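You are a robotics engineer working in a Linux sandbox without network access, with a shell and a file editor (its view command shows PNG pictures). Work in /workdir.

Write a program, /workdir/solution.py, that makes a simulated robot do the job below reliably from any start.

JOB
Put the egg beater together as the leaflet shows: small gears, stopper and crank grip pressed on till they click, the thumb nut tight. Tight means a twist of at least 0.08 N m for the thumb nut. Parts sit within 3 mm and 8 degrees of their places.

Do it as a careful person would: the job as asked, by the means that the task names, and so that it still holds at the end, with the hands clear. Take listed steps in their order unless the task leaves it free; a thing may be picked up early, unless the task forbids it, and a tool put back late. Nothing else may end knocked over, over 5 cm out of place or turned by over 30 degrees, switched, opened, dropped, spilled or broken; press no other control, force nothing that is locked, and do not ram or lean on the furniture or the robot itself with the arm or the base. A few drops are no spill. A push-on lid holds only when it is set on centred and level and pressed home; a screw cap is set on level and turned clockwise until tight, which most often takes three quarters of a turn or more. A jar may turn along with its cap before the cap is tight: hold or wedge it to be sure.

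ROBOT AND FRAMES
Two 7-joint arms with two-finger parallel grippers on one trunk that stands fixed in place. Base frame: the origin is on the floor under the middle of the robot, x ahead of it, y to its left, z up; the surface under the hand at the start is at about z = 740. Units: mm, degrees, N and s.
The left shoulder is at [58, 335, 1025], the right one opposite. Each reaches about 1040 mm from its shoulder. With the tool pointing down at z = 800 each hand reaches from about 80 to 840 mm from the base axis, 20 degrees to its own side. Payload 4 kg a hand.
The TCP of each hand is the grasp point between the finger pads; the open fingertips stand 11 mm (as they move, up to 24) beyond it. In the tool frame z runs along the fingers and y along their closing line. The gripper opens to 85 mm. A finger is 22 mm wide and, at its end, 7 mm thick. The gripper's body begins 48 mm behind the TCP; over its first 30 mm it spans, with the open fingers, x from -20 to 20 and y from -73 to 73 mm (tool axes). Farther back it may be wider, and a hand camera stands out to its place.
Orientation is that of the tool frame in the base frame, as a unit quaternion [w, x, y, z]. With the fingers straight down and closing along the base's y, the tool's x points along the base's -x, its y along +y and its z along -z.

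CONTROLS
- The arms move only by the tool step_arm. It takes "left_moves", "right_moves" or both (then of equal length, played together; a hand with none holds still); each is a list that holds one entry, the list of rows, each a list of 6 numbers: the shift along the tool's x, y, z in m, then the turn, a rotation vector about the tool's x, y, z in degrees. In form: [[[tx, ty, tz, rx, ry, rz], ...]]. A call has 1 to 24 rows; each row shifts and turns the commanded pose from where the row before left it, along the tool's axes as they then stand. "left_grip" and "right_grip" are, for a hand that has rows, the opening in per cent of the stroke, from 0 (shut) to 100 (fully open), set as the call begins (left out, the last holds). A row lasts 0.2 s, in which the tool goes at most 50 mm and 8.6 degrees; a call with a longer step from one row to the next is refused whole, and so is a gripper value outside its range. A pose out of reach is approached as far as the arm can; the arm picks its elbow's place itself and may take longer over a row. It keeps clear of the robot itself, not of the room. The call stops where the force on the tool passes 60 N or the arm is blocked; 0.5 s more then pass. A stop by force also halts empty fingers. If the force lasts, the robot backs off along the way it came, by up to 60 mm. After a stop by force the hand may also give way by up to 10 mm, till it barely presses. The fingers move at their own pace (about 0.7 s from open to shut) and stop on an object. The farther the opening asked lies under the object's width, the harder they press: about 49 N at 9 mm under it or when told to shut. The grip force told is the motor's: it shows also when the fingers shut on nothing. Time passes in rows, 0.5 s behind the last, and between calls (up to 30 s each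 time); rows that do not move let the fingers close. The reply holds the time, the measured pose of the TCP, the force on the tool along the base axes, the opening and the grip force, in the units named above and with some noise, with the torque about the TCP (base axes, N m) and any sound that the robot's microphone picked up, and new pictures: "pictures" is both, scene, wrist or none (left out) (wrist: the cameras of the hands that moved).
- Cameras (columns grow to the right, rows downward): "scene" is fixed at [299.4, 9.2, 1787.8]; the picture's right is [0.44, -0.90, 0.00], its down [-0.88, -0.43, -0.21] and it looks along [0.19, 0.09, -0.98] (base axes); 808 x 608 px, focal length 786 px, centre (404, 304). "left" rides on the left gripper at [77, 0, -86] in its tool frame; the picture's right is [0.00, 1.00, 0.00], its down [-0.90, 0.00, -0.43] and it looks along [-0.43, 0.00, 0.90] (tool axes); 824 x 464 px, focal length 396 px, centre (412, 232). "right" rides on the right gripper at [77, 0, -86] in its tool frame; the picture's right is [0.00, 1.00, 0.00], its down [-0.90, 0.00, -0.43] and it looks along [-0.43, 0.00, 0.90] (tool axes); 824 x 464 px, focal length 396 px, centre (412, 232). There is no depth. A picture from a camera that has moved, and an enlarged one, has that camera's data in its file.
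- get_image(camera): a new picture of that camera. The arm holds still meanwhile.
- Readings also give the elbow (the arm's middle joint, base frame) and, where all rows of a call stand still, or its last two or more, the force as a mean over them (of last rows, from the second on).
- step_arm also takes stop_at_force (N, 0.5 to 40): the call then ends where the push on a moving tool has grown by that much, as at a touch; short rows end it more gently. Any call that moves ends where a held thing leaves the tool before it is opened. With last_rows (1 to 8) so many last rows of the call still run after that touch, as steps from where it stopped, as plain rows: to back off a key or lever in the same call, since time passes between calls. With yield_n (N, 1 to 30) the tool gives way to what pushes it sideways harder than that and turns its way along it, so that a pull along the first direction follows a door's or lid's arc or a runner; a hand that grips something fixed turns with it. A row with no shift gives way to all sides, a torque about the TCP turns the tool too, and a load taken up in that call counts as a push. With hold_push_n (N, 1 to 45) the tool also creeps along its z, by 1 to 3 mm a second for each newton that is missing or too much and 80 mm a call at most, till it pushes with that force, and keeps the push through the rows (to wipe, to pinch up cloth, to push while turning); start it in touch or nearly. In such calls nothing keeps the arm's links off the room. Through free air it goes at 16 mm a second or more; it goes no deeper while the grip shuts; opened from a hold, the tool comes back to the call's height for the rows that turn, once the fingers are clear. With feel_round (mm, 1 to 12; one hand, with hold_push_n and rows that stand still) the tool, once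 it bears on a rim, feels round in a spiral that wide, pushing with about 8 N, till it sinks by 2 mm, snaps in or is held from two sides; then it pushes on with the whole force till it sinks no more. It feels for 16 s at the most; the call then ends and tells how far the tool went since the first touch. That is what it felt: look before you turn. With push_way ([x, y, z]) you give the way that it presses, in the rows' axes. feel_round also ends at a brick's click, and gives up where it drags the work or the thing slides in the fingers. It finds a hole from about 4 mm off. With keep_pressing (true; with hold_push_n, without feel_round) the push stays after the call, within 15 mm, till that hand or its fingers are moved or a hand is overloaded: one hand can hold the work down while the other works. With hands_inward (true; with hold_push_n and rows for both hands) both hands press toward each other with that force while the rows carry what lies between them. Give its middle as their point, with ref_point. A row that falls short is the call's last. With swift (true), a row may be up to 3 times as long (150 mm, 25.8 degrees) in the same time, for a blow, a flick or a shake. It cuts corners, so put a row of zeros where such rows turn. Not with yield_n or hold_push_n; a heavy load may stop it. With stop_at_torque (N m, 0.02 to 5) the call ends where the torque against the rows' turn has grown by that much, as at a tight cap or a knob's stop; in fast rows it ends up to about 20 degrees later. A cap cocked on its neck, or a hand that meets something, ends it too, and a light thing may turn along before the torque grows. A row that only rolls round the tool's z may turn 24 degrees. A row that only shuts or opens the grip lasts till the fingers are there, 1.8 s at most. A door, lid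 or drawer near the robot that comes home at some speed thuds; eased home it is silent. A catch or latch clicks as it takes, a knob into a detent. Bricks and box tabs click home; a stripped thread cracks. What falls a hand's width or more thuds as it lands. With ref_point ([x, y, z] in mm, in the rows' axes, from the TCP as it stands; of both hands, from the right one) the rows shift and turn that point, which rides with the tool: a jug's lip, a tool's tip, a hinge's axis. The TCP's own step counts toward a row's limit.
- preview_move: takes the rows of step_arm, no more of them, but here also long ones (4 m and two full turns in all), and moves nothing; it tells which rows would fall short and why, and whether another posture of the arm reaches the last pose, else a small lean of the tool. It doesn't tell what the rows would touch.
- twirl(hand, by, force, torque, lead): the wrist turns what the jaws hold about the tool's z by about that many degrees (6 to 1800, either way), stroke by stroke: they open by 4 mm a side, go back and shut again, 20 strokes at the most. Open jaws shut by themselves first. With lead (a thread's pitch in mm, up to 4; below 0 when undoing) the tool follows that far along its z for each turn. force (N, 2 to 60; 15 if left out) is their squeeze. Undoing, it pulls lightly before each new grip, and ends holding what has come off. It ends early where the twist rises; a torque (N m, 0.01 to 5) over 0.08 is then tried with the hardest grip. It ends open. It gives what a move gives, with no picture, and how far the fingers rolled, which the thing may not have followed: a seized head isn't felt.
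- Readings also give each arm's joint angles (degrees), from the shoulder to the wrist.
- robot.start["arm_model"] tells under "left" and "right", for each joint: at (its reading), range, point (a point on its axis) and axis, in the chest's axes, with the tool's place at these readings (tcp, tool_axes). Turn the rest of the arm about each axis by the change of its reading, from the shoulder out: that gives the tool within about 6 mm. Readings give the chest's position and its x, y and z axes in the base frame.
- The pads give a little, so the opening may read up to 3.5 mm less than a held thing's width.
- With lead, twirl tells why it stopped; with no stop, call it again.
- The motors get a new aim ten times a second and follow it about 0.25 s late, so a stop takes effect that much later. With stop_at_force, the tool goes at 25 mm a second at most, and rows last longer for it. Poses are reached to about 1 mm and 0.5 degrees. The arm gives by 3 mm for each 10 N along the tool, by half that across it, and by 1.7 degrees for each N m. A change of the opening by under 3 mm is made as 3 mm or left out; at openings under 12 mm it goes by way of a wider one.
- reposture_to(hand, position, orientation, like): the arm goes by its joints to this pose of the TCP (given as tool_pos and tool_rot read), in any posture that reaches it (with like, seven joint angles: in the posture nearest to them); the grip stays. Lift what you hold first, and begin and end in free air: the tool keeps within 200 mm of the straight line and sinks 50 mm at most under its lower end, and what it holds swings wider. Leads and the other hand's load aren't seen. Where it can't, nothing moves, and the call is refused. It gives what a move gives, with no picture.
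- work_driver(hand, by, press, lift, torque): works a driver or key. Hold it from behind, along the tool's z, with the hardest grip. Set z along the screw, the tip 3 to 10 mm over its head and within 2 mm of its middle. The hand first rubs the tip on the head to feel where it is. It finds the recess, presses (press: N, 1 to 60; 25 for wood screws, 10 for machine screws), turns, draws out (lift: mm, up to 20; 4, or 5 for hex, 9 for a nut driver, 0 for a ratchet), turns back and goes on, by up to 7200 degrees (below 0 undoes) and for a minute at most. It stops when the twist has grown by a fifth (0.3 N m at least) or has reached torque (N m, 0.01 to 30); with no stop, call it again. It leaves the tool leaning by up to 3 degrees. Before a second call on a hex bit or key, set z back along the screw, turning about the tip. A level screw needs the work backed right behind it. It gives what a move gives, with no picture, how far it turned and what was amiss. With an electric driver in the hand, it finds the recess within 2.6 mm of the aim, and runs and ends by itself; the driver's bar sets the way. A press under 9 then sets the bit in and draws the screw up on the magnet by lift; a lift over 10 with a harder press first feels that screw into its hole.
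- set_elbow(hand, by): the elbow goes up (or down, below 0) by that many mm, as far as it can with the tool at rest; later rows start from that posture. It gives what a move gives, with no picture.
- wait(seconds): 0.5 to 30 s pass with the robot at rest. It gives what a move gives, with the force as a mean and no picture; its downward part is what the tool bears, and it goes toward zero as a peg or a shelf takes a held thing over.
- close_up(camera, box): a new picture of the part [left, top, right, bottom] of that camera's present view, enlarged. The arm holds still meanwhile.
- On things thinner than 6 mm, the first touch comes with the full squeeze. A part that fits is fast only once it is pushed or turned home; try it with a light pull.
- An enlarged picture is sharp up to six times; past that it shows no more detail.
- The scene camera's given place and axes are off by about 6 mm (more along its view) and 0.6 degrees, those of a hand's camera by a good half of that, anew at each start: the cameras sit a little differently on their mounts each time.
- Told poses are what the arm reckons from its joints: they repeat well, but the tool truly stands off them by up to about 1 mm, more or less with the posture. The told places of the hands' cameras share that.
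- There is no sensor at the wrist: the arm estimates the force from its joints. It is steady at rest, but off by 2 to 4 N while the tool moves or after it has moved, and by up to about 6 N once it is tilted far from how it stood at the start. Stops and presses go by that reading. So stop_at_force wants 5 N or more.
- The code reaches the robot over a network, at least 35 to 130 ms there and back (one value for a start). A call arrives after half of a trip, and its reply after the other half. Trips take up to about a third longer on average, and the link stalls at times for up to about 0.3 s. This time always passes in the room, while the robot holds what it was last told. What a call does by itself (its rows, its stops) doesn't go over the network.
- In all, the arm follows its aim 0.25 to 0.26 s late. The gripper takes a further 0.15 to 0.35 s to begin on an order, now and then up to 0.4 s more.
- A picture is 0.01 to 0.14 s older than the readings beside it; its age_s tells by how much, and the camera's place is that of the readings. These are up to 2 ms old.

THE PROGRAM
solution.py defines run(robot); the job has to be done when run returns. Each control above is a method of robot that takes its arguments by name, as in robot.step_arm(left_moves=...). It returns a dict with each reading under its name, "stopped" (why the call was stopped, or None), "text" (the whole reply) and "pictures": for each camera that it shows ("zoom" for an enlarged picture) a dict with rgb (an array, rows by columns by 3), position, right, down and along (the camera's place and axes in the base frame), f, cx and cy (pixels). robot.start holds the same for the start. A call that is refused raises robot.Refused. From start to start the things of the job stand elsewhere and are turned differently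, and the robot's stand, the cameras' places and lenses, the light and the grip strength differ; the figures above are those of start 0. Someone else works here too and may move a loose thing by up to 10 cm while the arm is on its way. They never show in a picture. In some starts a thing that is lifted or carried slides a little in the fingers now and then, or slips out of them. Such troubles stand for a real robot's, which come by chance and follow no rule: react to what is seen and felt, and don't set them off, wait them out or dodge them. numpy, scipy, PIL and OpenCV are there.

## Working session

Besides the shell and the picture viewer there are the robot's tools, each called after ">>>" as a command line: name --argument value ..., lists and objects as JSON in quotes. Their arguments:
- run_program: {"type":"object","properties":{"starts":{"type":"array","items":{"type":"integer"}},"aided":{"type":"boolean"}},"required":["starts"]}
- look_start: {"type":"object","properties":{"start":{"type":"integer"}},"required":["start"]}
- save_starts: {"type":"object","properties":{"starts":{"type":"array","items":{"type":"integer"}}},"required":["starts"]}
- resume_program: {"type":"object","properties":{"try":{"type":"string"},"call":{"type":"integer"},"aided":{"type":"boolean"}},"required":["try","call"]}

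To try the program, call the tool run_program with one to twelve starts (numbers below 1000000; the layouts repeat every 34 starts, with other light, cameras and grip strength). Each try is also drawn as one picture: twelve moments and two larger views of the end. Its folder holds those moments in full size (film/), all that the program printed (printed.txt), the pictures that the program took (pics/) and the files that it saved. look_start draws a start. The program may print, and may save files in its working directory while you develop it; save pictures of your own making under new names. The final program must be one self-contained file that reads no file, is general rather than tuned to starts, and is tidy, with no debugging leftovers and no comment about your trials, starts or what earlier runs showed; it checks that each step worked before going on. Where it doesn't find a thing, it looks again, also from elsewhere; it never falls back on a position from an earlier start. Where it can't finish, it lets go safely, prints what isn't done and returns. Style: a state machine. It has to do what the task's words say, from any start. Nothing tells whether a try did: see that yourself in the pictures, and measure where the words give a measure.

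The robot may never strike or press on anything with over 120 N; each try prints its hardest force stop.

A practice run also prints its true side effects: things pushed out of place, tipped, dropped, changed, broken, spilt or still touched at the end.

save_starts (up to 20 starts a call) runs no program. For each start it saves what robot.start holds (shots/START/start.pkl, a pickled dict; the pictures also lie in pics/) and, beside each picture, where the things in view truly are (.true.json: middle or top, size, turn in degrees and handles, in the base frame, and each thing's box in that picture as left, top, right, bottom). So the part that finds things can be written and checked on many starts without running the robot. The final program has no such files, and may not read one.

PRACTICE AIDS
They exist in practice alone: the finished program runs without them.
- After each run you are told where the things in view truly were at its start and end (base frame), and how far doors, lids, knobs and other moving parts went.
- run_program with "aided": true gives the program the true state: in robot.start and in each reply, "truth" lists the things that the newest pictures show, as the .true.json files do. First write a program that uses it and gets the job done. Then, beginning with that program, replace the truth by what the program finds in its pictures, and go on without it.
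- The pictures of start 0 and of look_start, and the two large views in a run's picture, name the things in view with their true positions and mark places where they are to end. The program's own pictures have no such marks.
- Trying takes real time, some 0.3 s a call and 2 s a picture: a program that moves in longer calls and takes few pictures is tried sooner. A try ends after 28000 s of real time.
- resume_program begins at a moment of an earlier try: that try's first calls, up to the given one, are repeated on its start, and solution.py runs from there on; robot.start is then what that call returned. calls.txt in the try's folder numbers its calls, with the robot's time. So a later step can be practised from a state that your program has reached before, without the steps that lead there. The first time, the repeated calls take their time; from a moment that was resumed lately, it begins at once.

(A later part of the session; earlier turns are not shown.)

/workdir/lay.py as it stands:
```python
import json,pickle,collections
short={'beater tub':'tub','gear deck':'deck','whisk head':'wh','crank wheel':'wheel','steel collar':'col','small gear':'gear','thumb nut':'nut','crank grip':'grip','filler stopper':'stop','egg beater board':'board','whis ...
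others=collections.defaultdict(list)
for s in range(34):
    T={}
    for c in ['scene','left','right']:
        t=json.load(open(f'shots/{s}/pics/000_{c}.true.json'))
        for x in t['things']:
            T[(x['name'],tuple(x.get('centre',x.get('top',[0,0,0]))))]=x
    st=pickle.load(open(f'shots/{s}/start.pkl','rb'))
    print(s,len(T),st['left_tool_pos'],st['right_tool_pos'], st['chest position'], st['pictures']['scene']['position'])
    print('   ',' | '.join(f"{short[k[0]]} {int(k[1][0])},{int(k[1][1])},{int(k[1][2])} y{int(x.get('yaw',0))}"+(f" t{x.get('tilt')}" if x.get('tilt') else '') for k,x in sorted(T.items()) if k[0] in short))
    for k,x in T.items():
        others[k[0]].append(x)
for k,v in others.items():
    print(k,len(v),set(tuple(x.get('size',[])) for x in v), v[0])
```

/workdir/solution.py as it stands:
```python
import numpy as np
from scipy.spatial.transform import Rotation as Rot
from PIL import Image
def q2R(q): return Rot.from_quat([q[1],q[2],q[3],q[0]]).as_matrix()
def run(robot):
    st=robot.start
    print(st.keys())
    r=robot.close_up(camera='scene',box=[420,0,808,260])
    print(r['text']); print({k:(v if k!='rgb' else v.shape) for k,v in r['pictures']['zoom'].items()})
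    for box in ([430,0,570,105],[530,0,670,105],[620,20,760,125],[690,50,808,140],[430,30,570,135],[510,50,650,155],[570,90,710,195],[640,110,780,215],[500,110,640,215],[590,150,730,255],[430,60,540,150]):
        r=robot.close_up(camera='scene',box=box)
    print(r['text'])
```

View /workdir/v/m0.png

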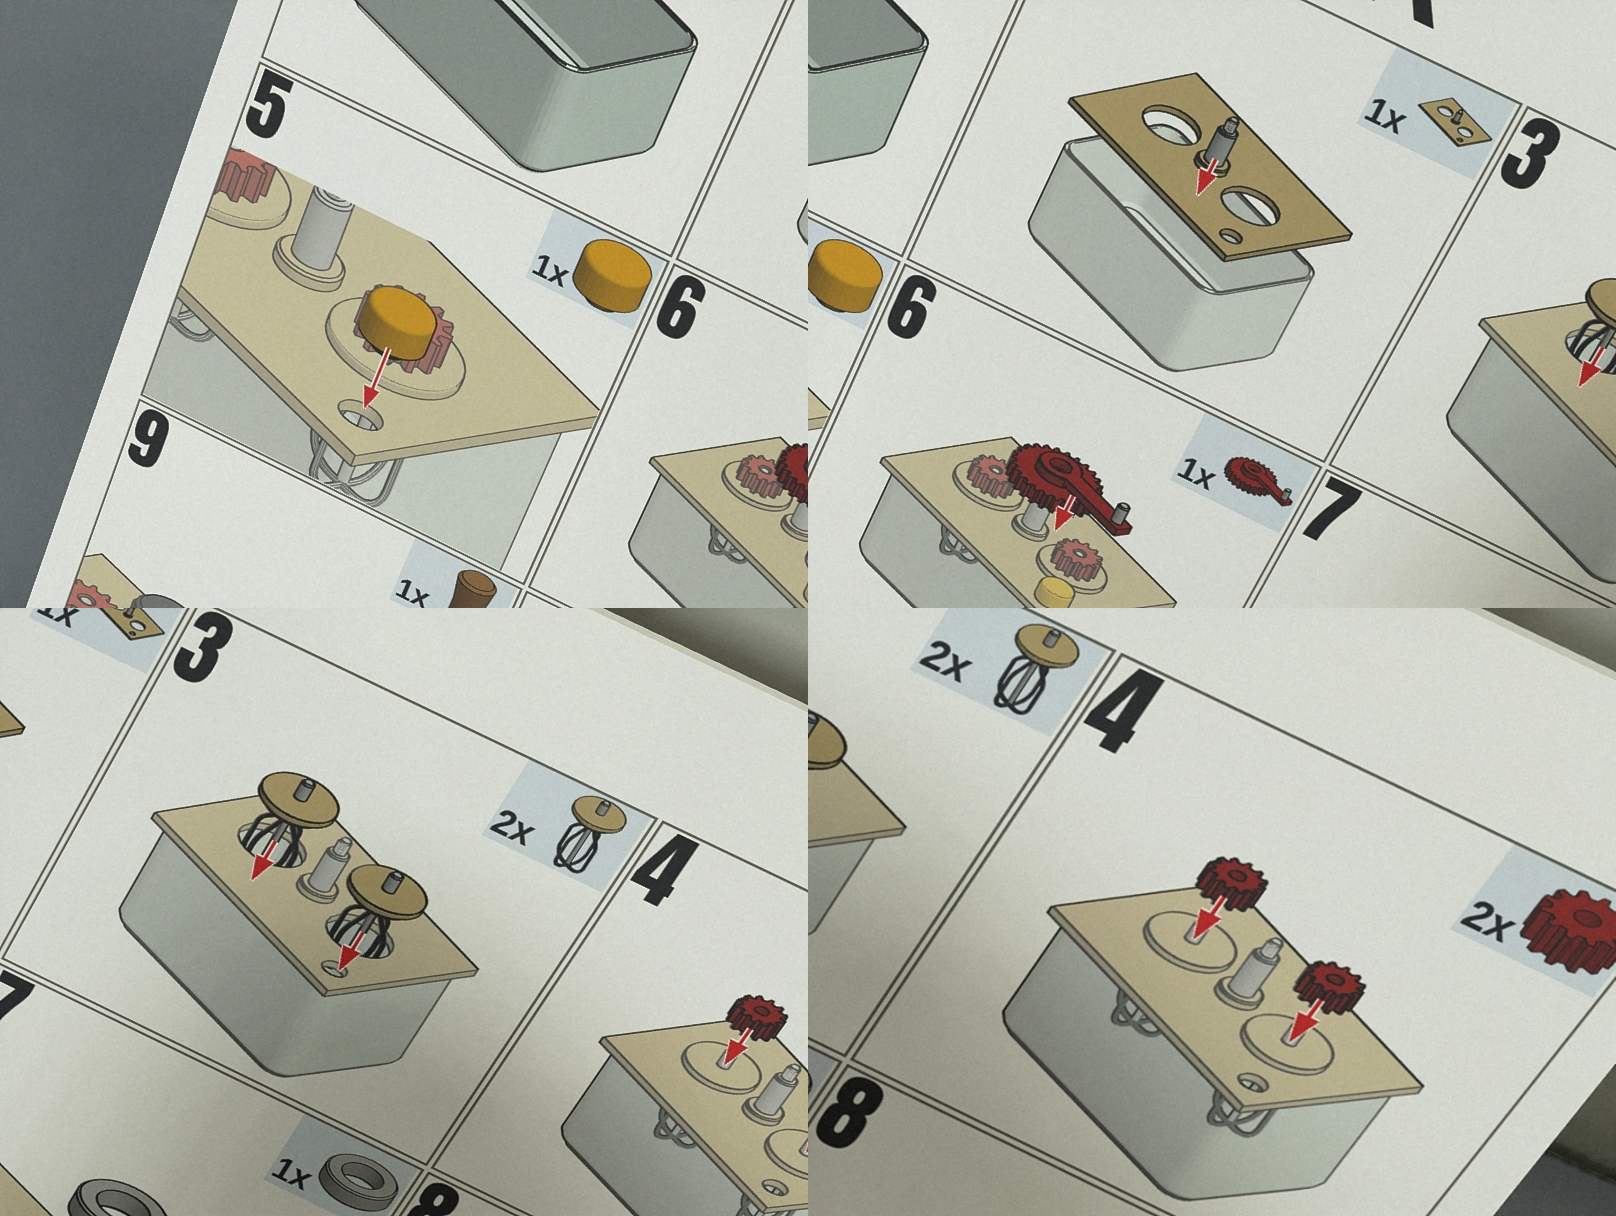

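View /workdir/v/m1.png

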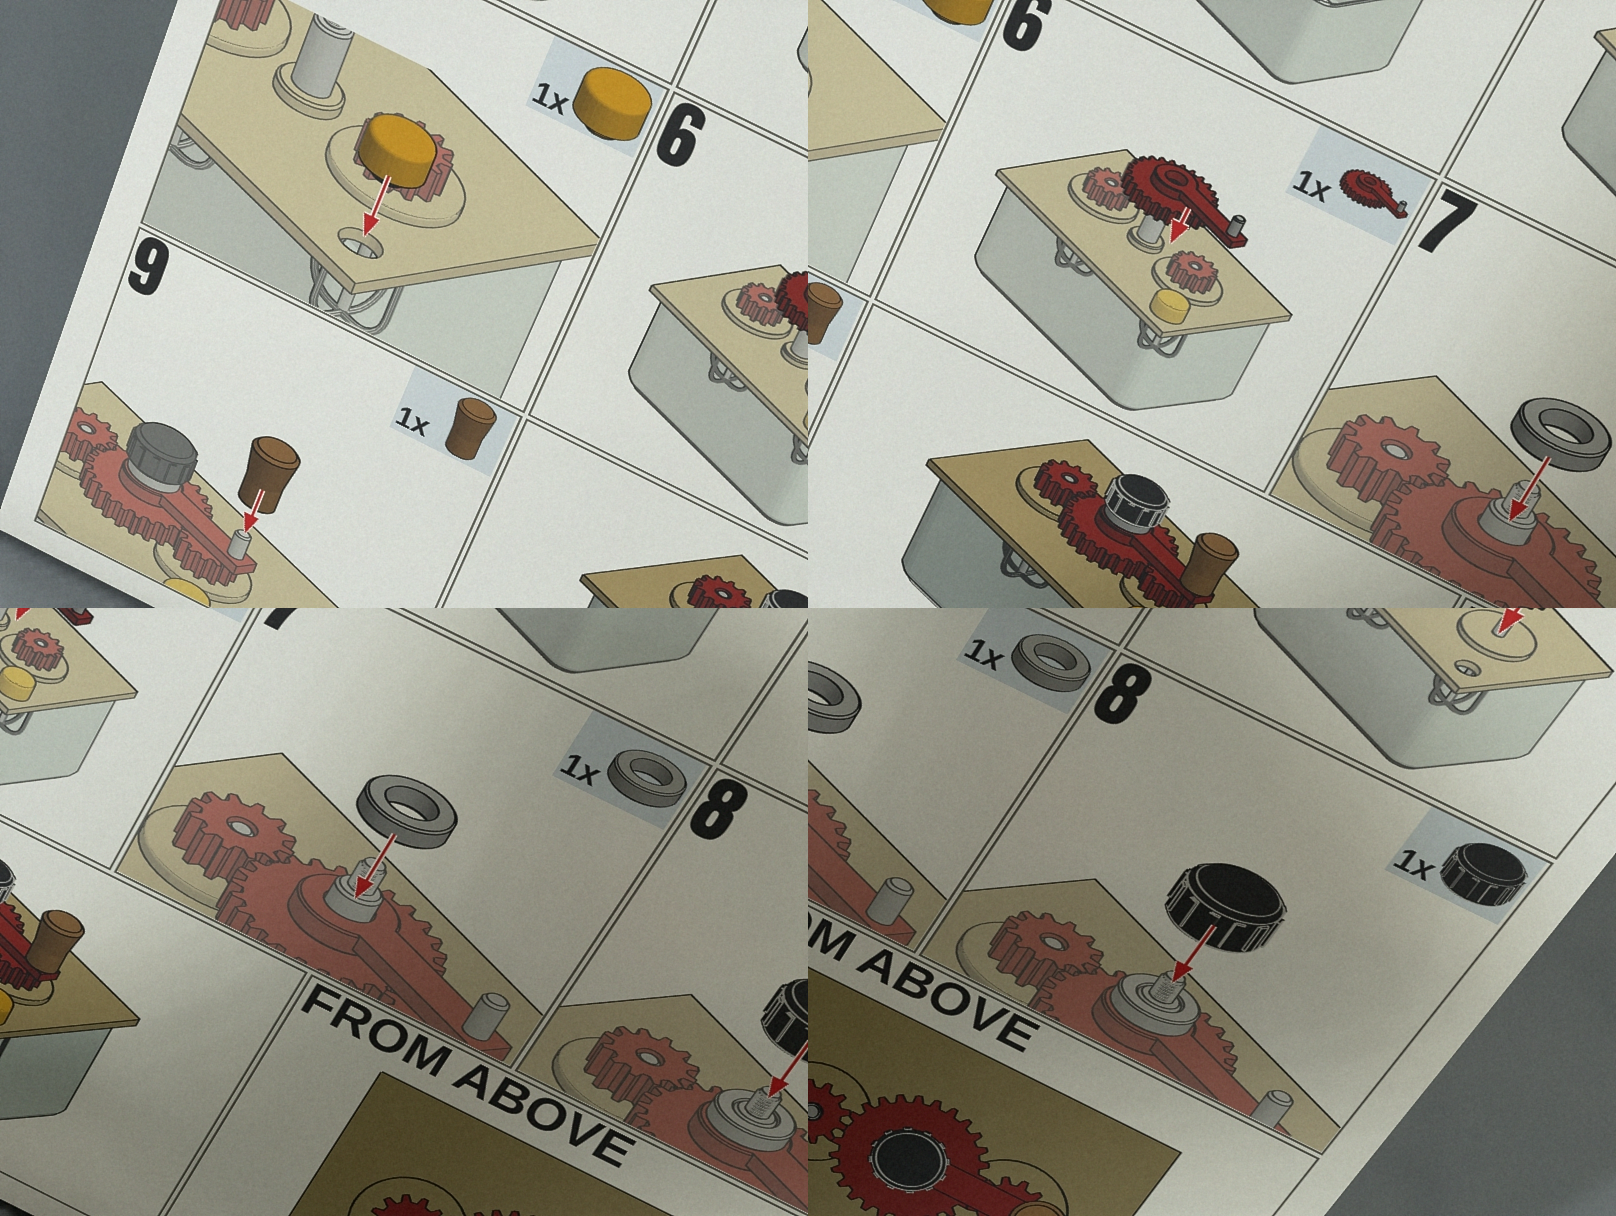

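View /workdir/v/m2.png

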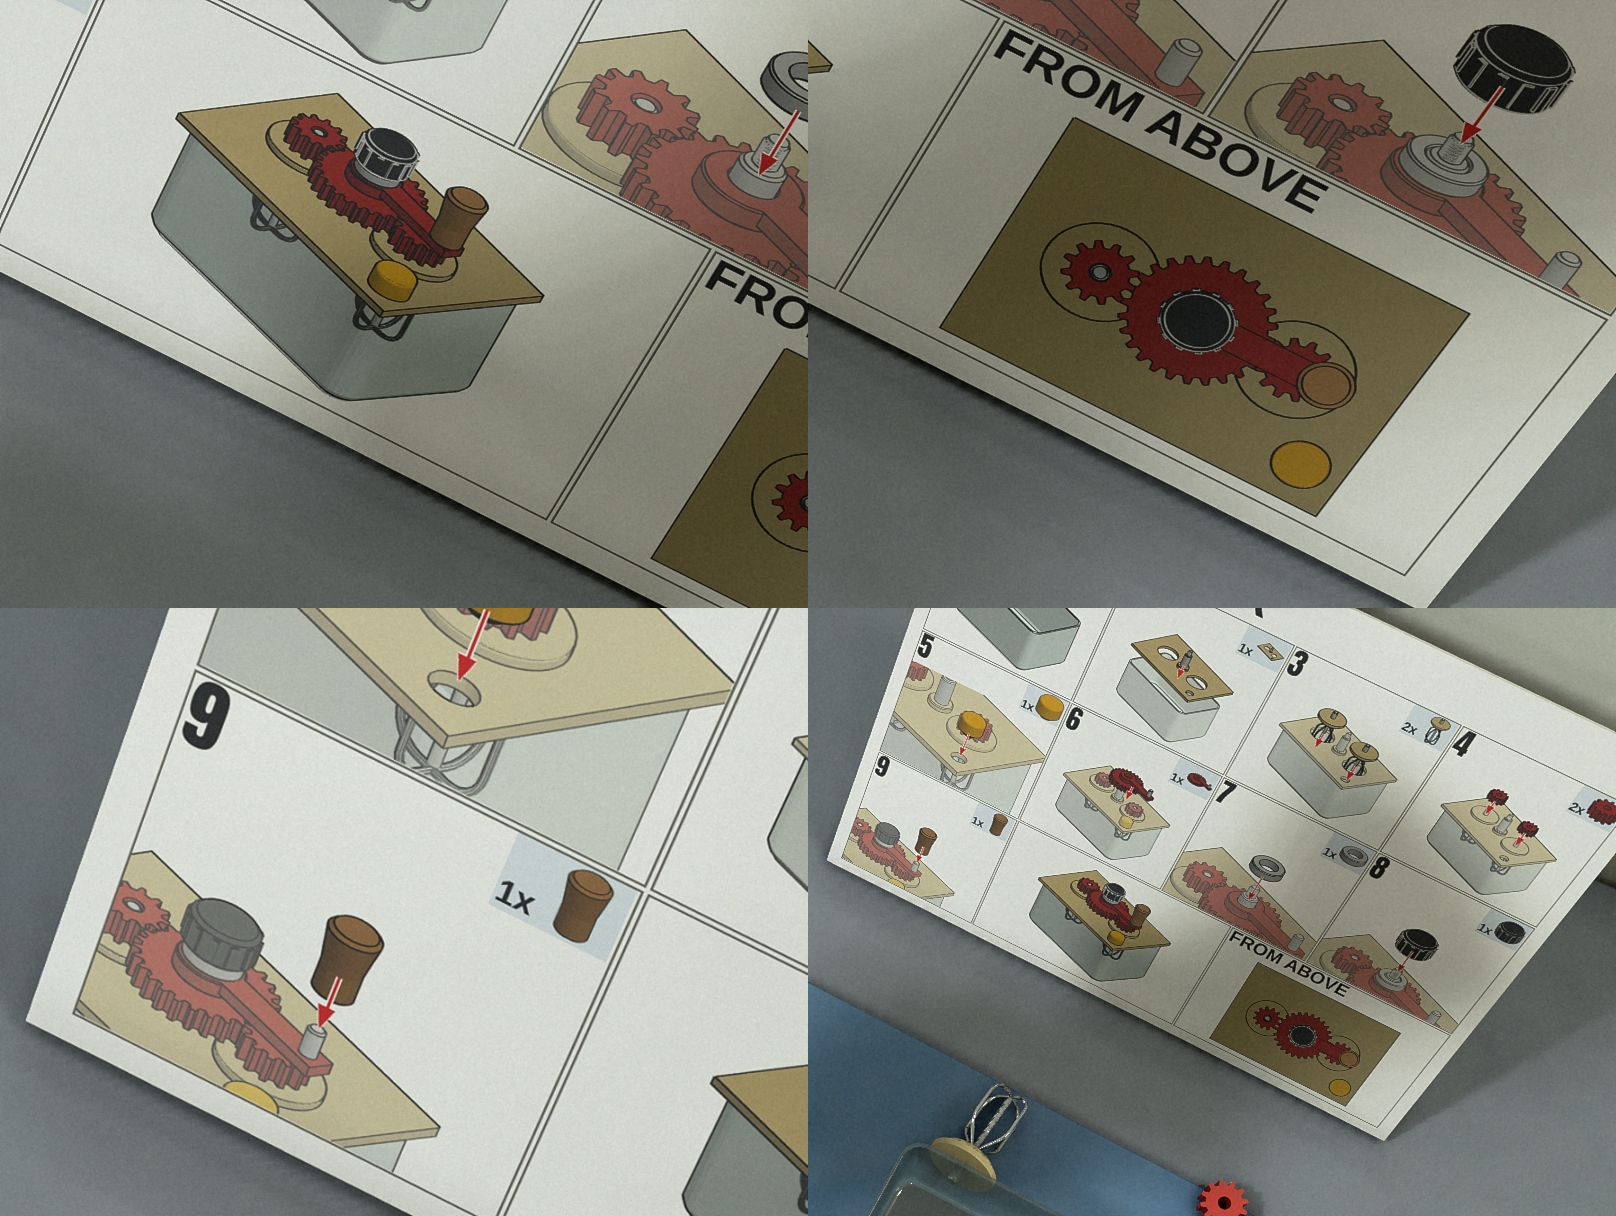

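```bash
cd /workdir
cat > dev/lib0.py <<'E'
import numpy as np, json, pickle, time
from scipy.spatial.transform import Rotation as Rot
def q2R(q): return Rot.from_quat([q[1],q[2],q[3],q[0]]).as_matrix()
def R2q(R):
    x,y,z,w=Rot.from_matrix(R).as_quat(); return [float(w),float(x),float(y),float(z)]
def Rz(a): return Rot.from_euler('z',a,degrees=True).as_matrix()
def Ry(a): return Rot.from_euler('y',a,degrees=True).as_matrix()
def Rx(a): return Rot.from_euler('x',a,degrees=True).as_matrix()
DOWN=np.diag([-1.,1,-1])
CAMP=np.array([77.,0,-86]); CAMZ=np.array([-0.4314,0,0.9021])
class Bot:
    def __init__(s,robot):
        s.r=robot; s.st=robot.start; s.truth=robot.start.get('truth')
    def call(s,name,**k):
        o=getattr(s.r,name)(**k)
        if 'left_tool_pos' in o: s.st=o
        if o.get('truth'): s.truth=o['truth']
        return o
    def pose(s,h): return np.array(s.st[h+'_tool_pos'],float),q2R(s.st[h+'_tool_rot'])
    def rows(s,p0,R0,p1,R1,mm=45,deg=8):
        rv=Rot.from_matrix(R0.T@R1).as_rotvec()
        n=max(1,int(np.ceil(max(np.linalg.norm(p1-p0)/mm,np.degrees(np.linalg.norm(rv))/deg))))
        out=[];R=R0
        for i in range(n):
            out.append([float(v) for v in (*(R.T@(p1-p0)/n/1000),*np.degrees(rv/n))]); R=R@Rot.from_rotvec(rv/n).as_matrix()
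        return out
    def move(s,h,p,R=None,grip=None,mm=45,deg=8,**k):
        p0,R0=s.pose(h); R=R0 if R is None else R
        rows=s.rows(p0,R0,np.array(p,float),R,mm,deg)
        while rows:
            a={h+'_moves':[rows[:24]]}; rows=rows[24:]
            if grip is not None: a[h+'_grip']=grip
            o=s.call('step_arm',**a,**k)
            if o['stopped']: print('STOP',o['stopped']); break
        return o
    def grip(s,h,g,n=1,**k):
        return s.call('step_arm',**{h+'_moves':[[[0]*6]*n],h+'_grip':g},**k)
    def view(s,h,target,R,d):
        cam=np.array(target,float)-d*(R@CAMZ)
        return s.move(h,cam-R@CAMP,R)
def things(t):
    if isinstance(t,dict): t=t.get('things',t)
    return t
E
cat > dev/e1.py <<'E'
def run(robot):
    b=Bot(robot)
    print(b.truth)
    o=b.call('wait',seconds=3); print(o['text'], o.keys())
    for h,sg in (('left',1),('right',-1)):
        o=b.move(h,[350,sg*480,1100],DOWN)
        print(o['text'])
    o=b.call('get_image',camera='scene'); print(o.keys(), o['text'])
    json.dump(o['truth'],open('truth.json','w'))
E
cat dev/lib0.py dev/e1.py > solution.py
```

```text
(no output)
```

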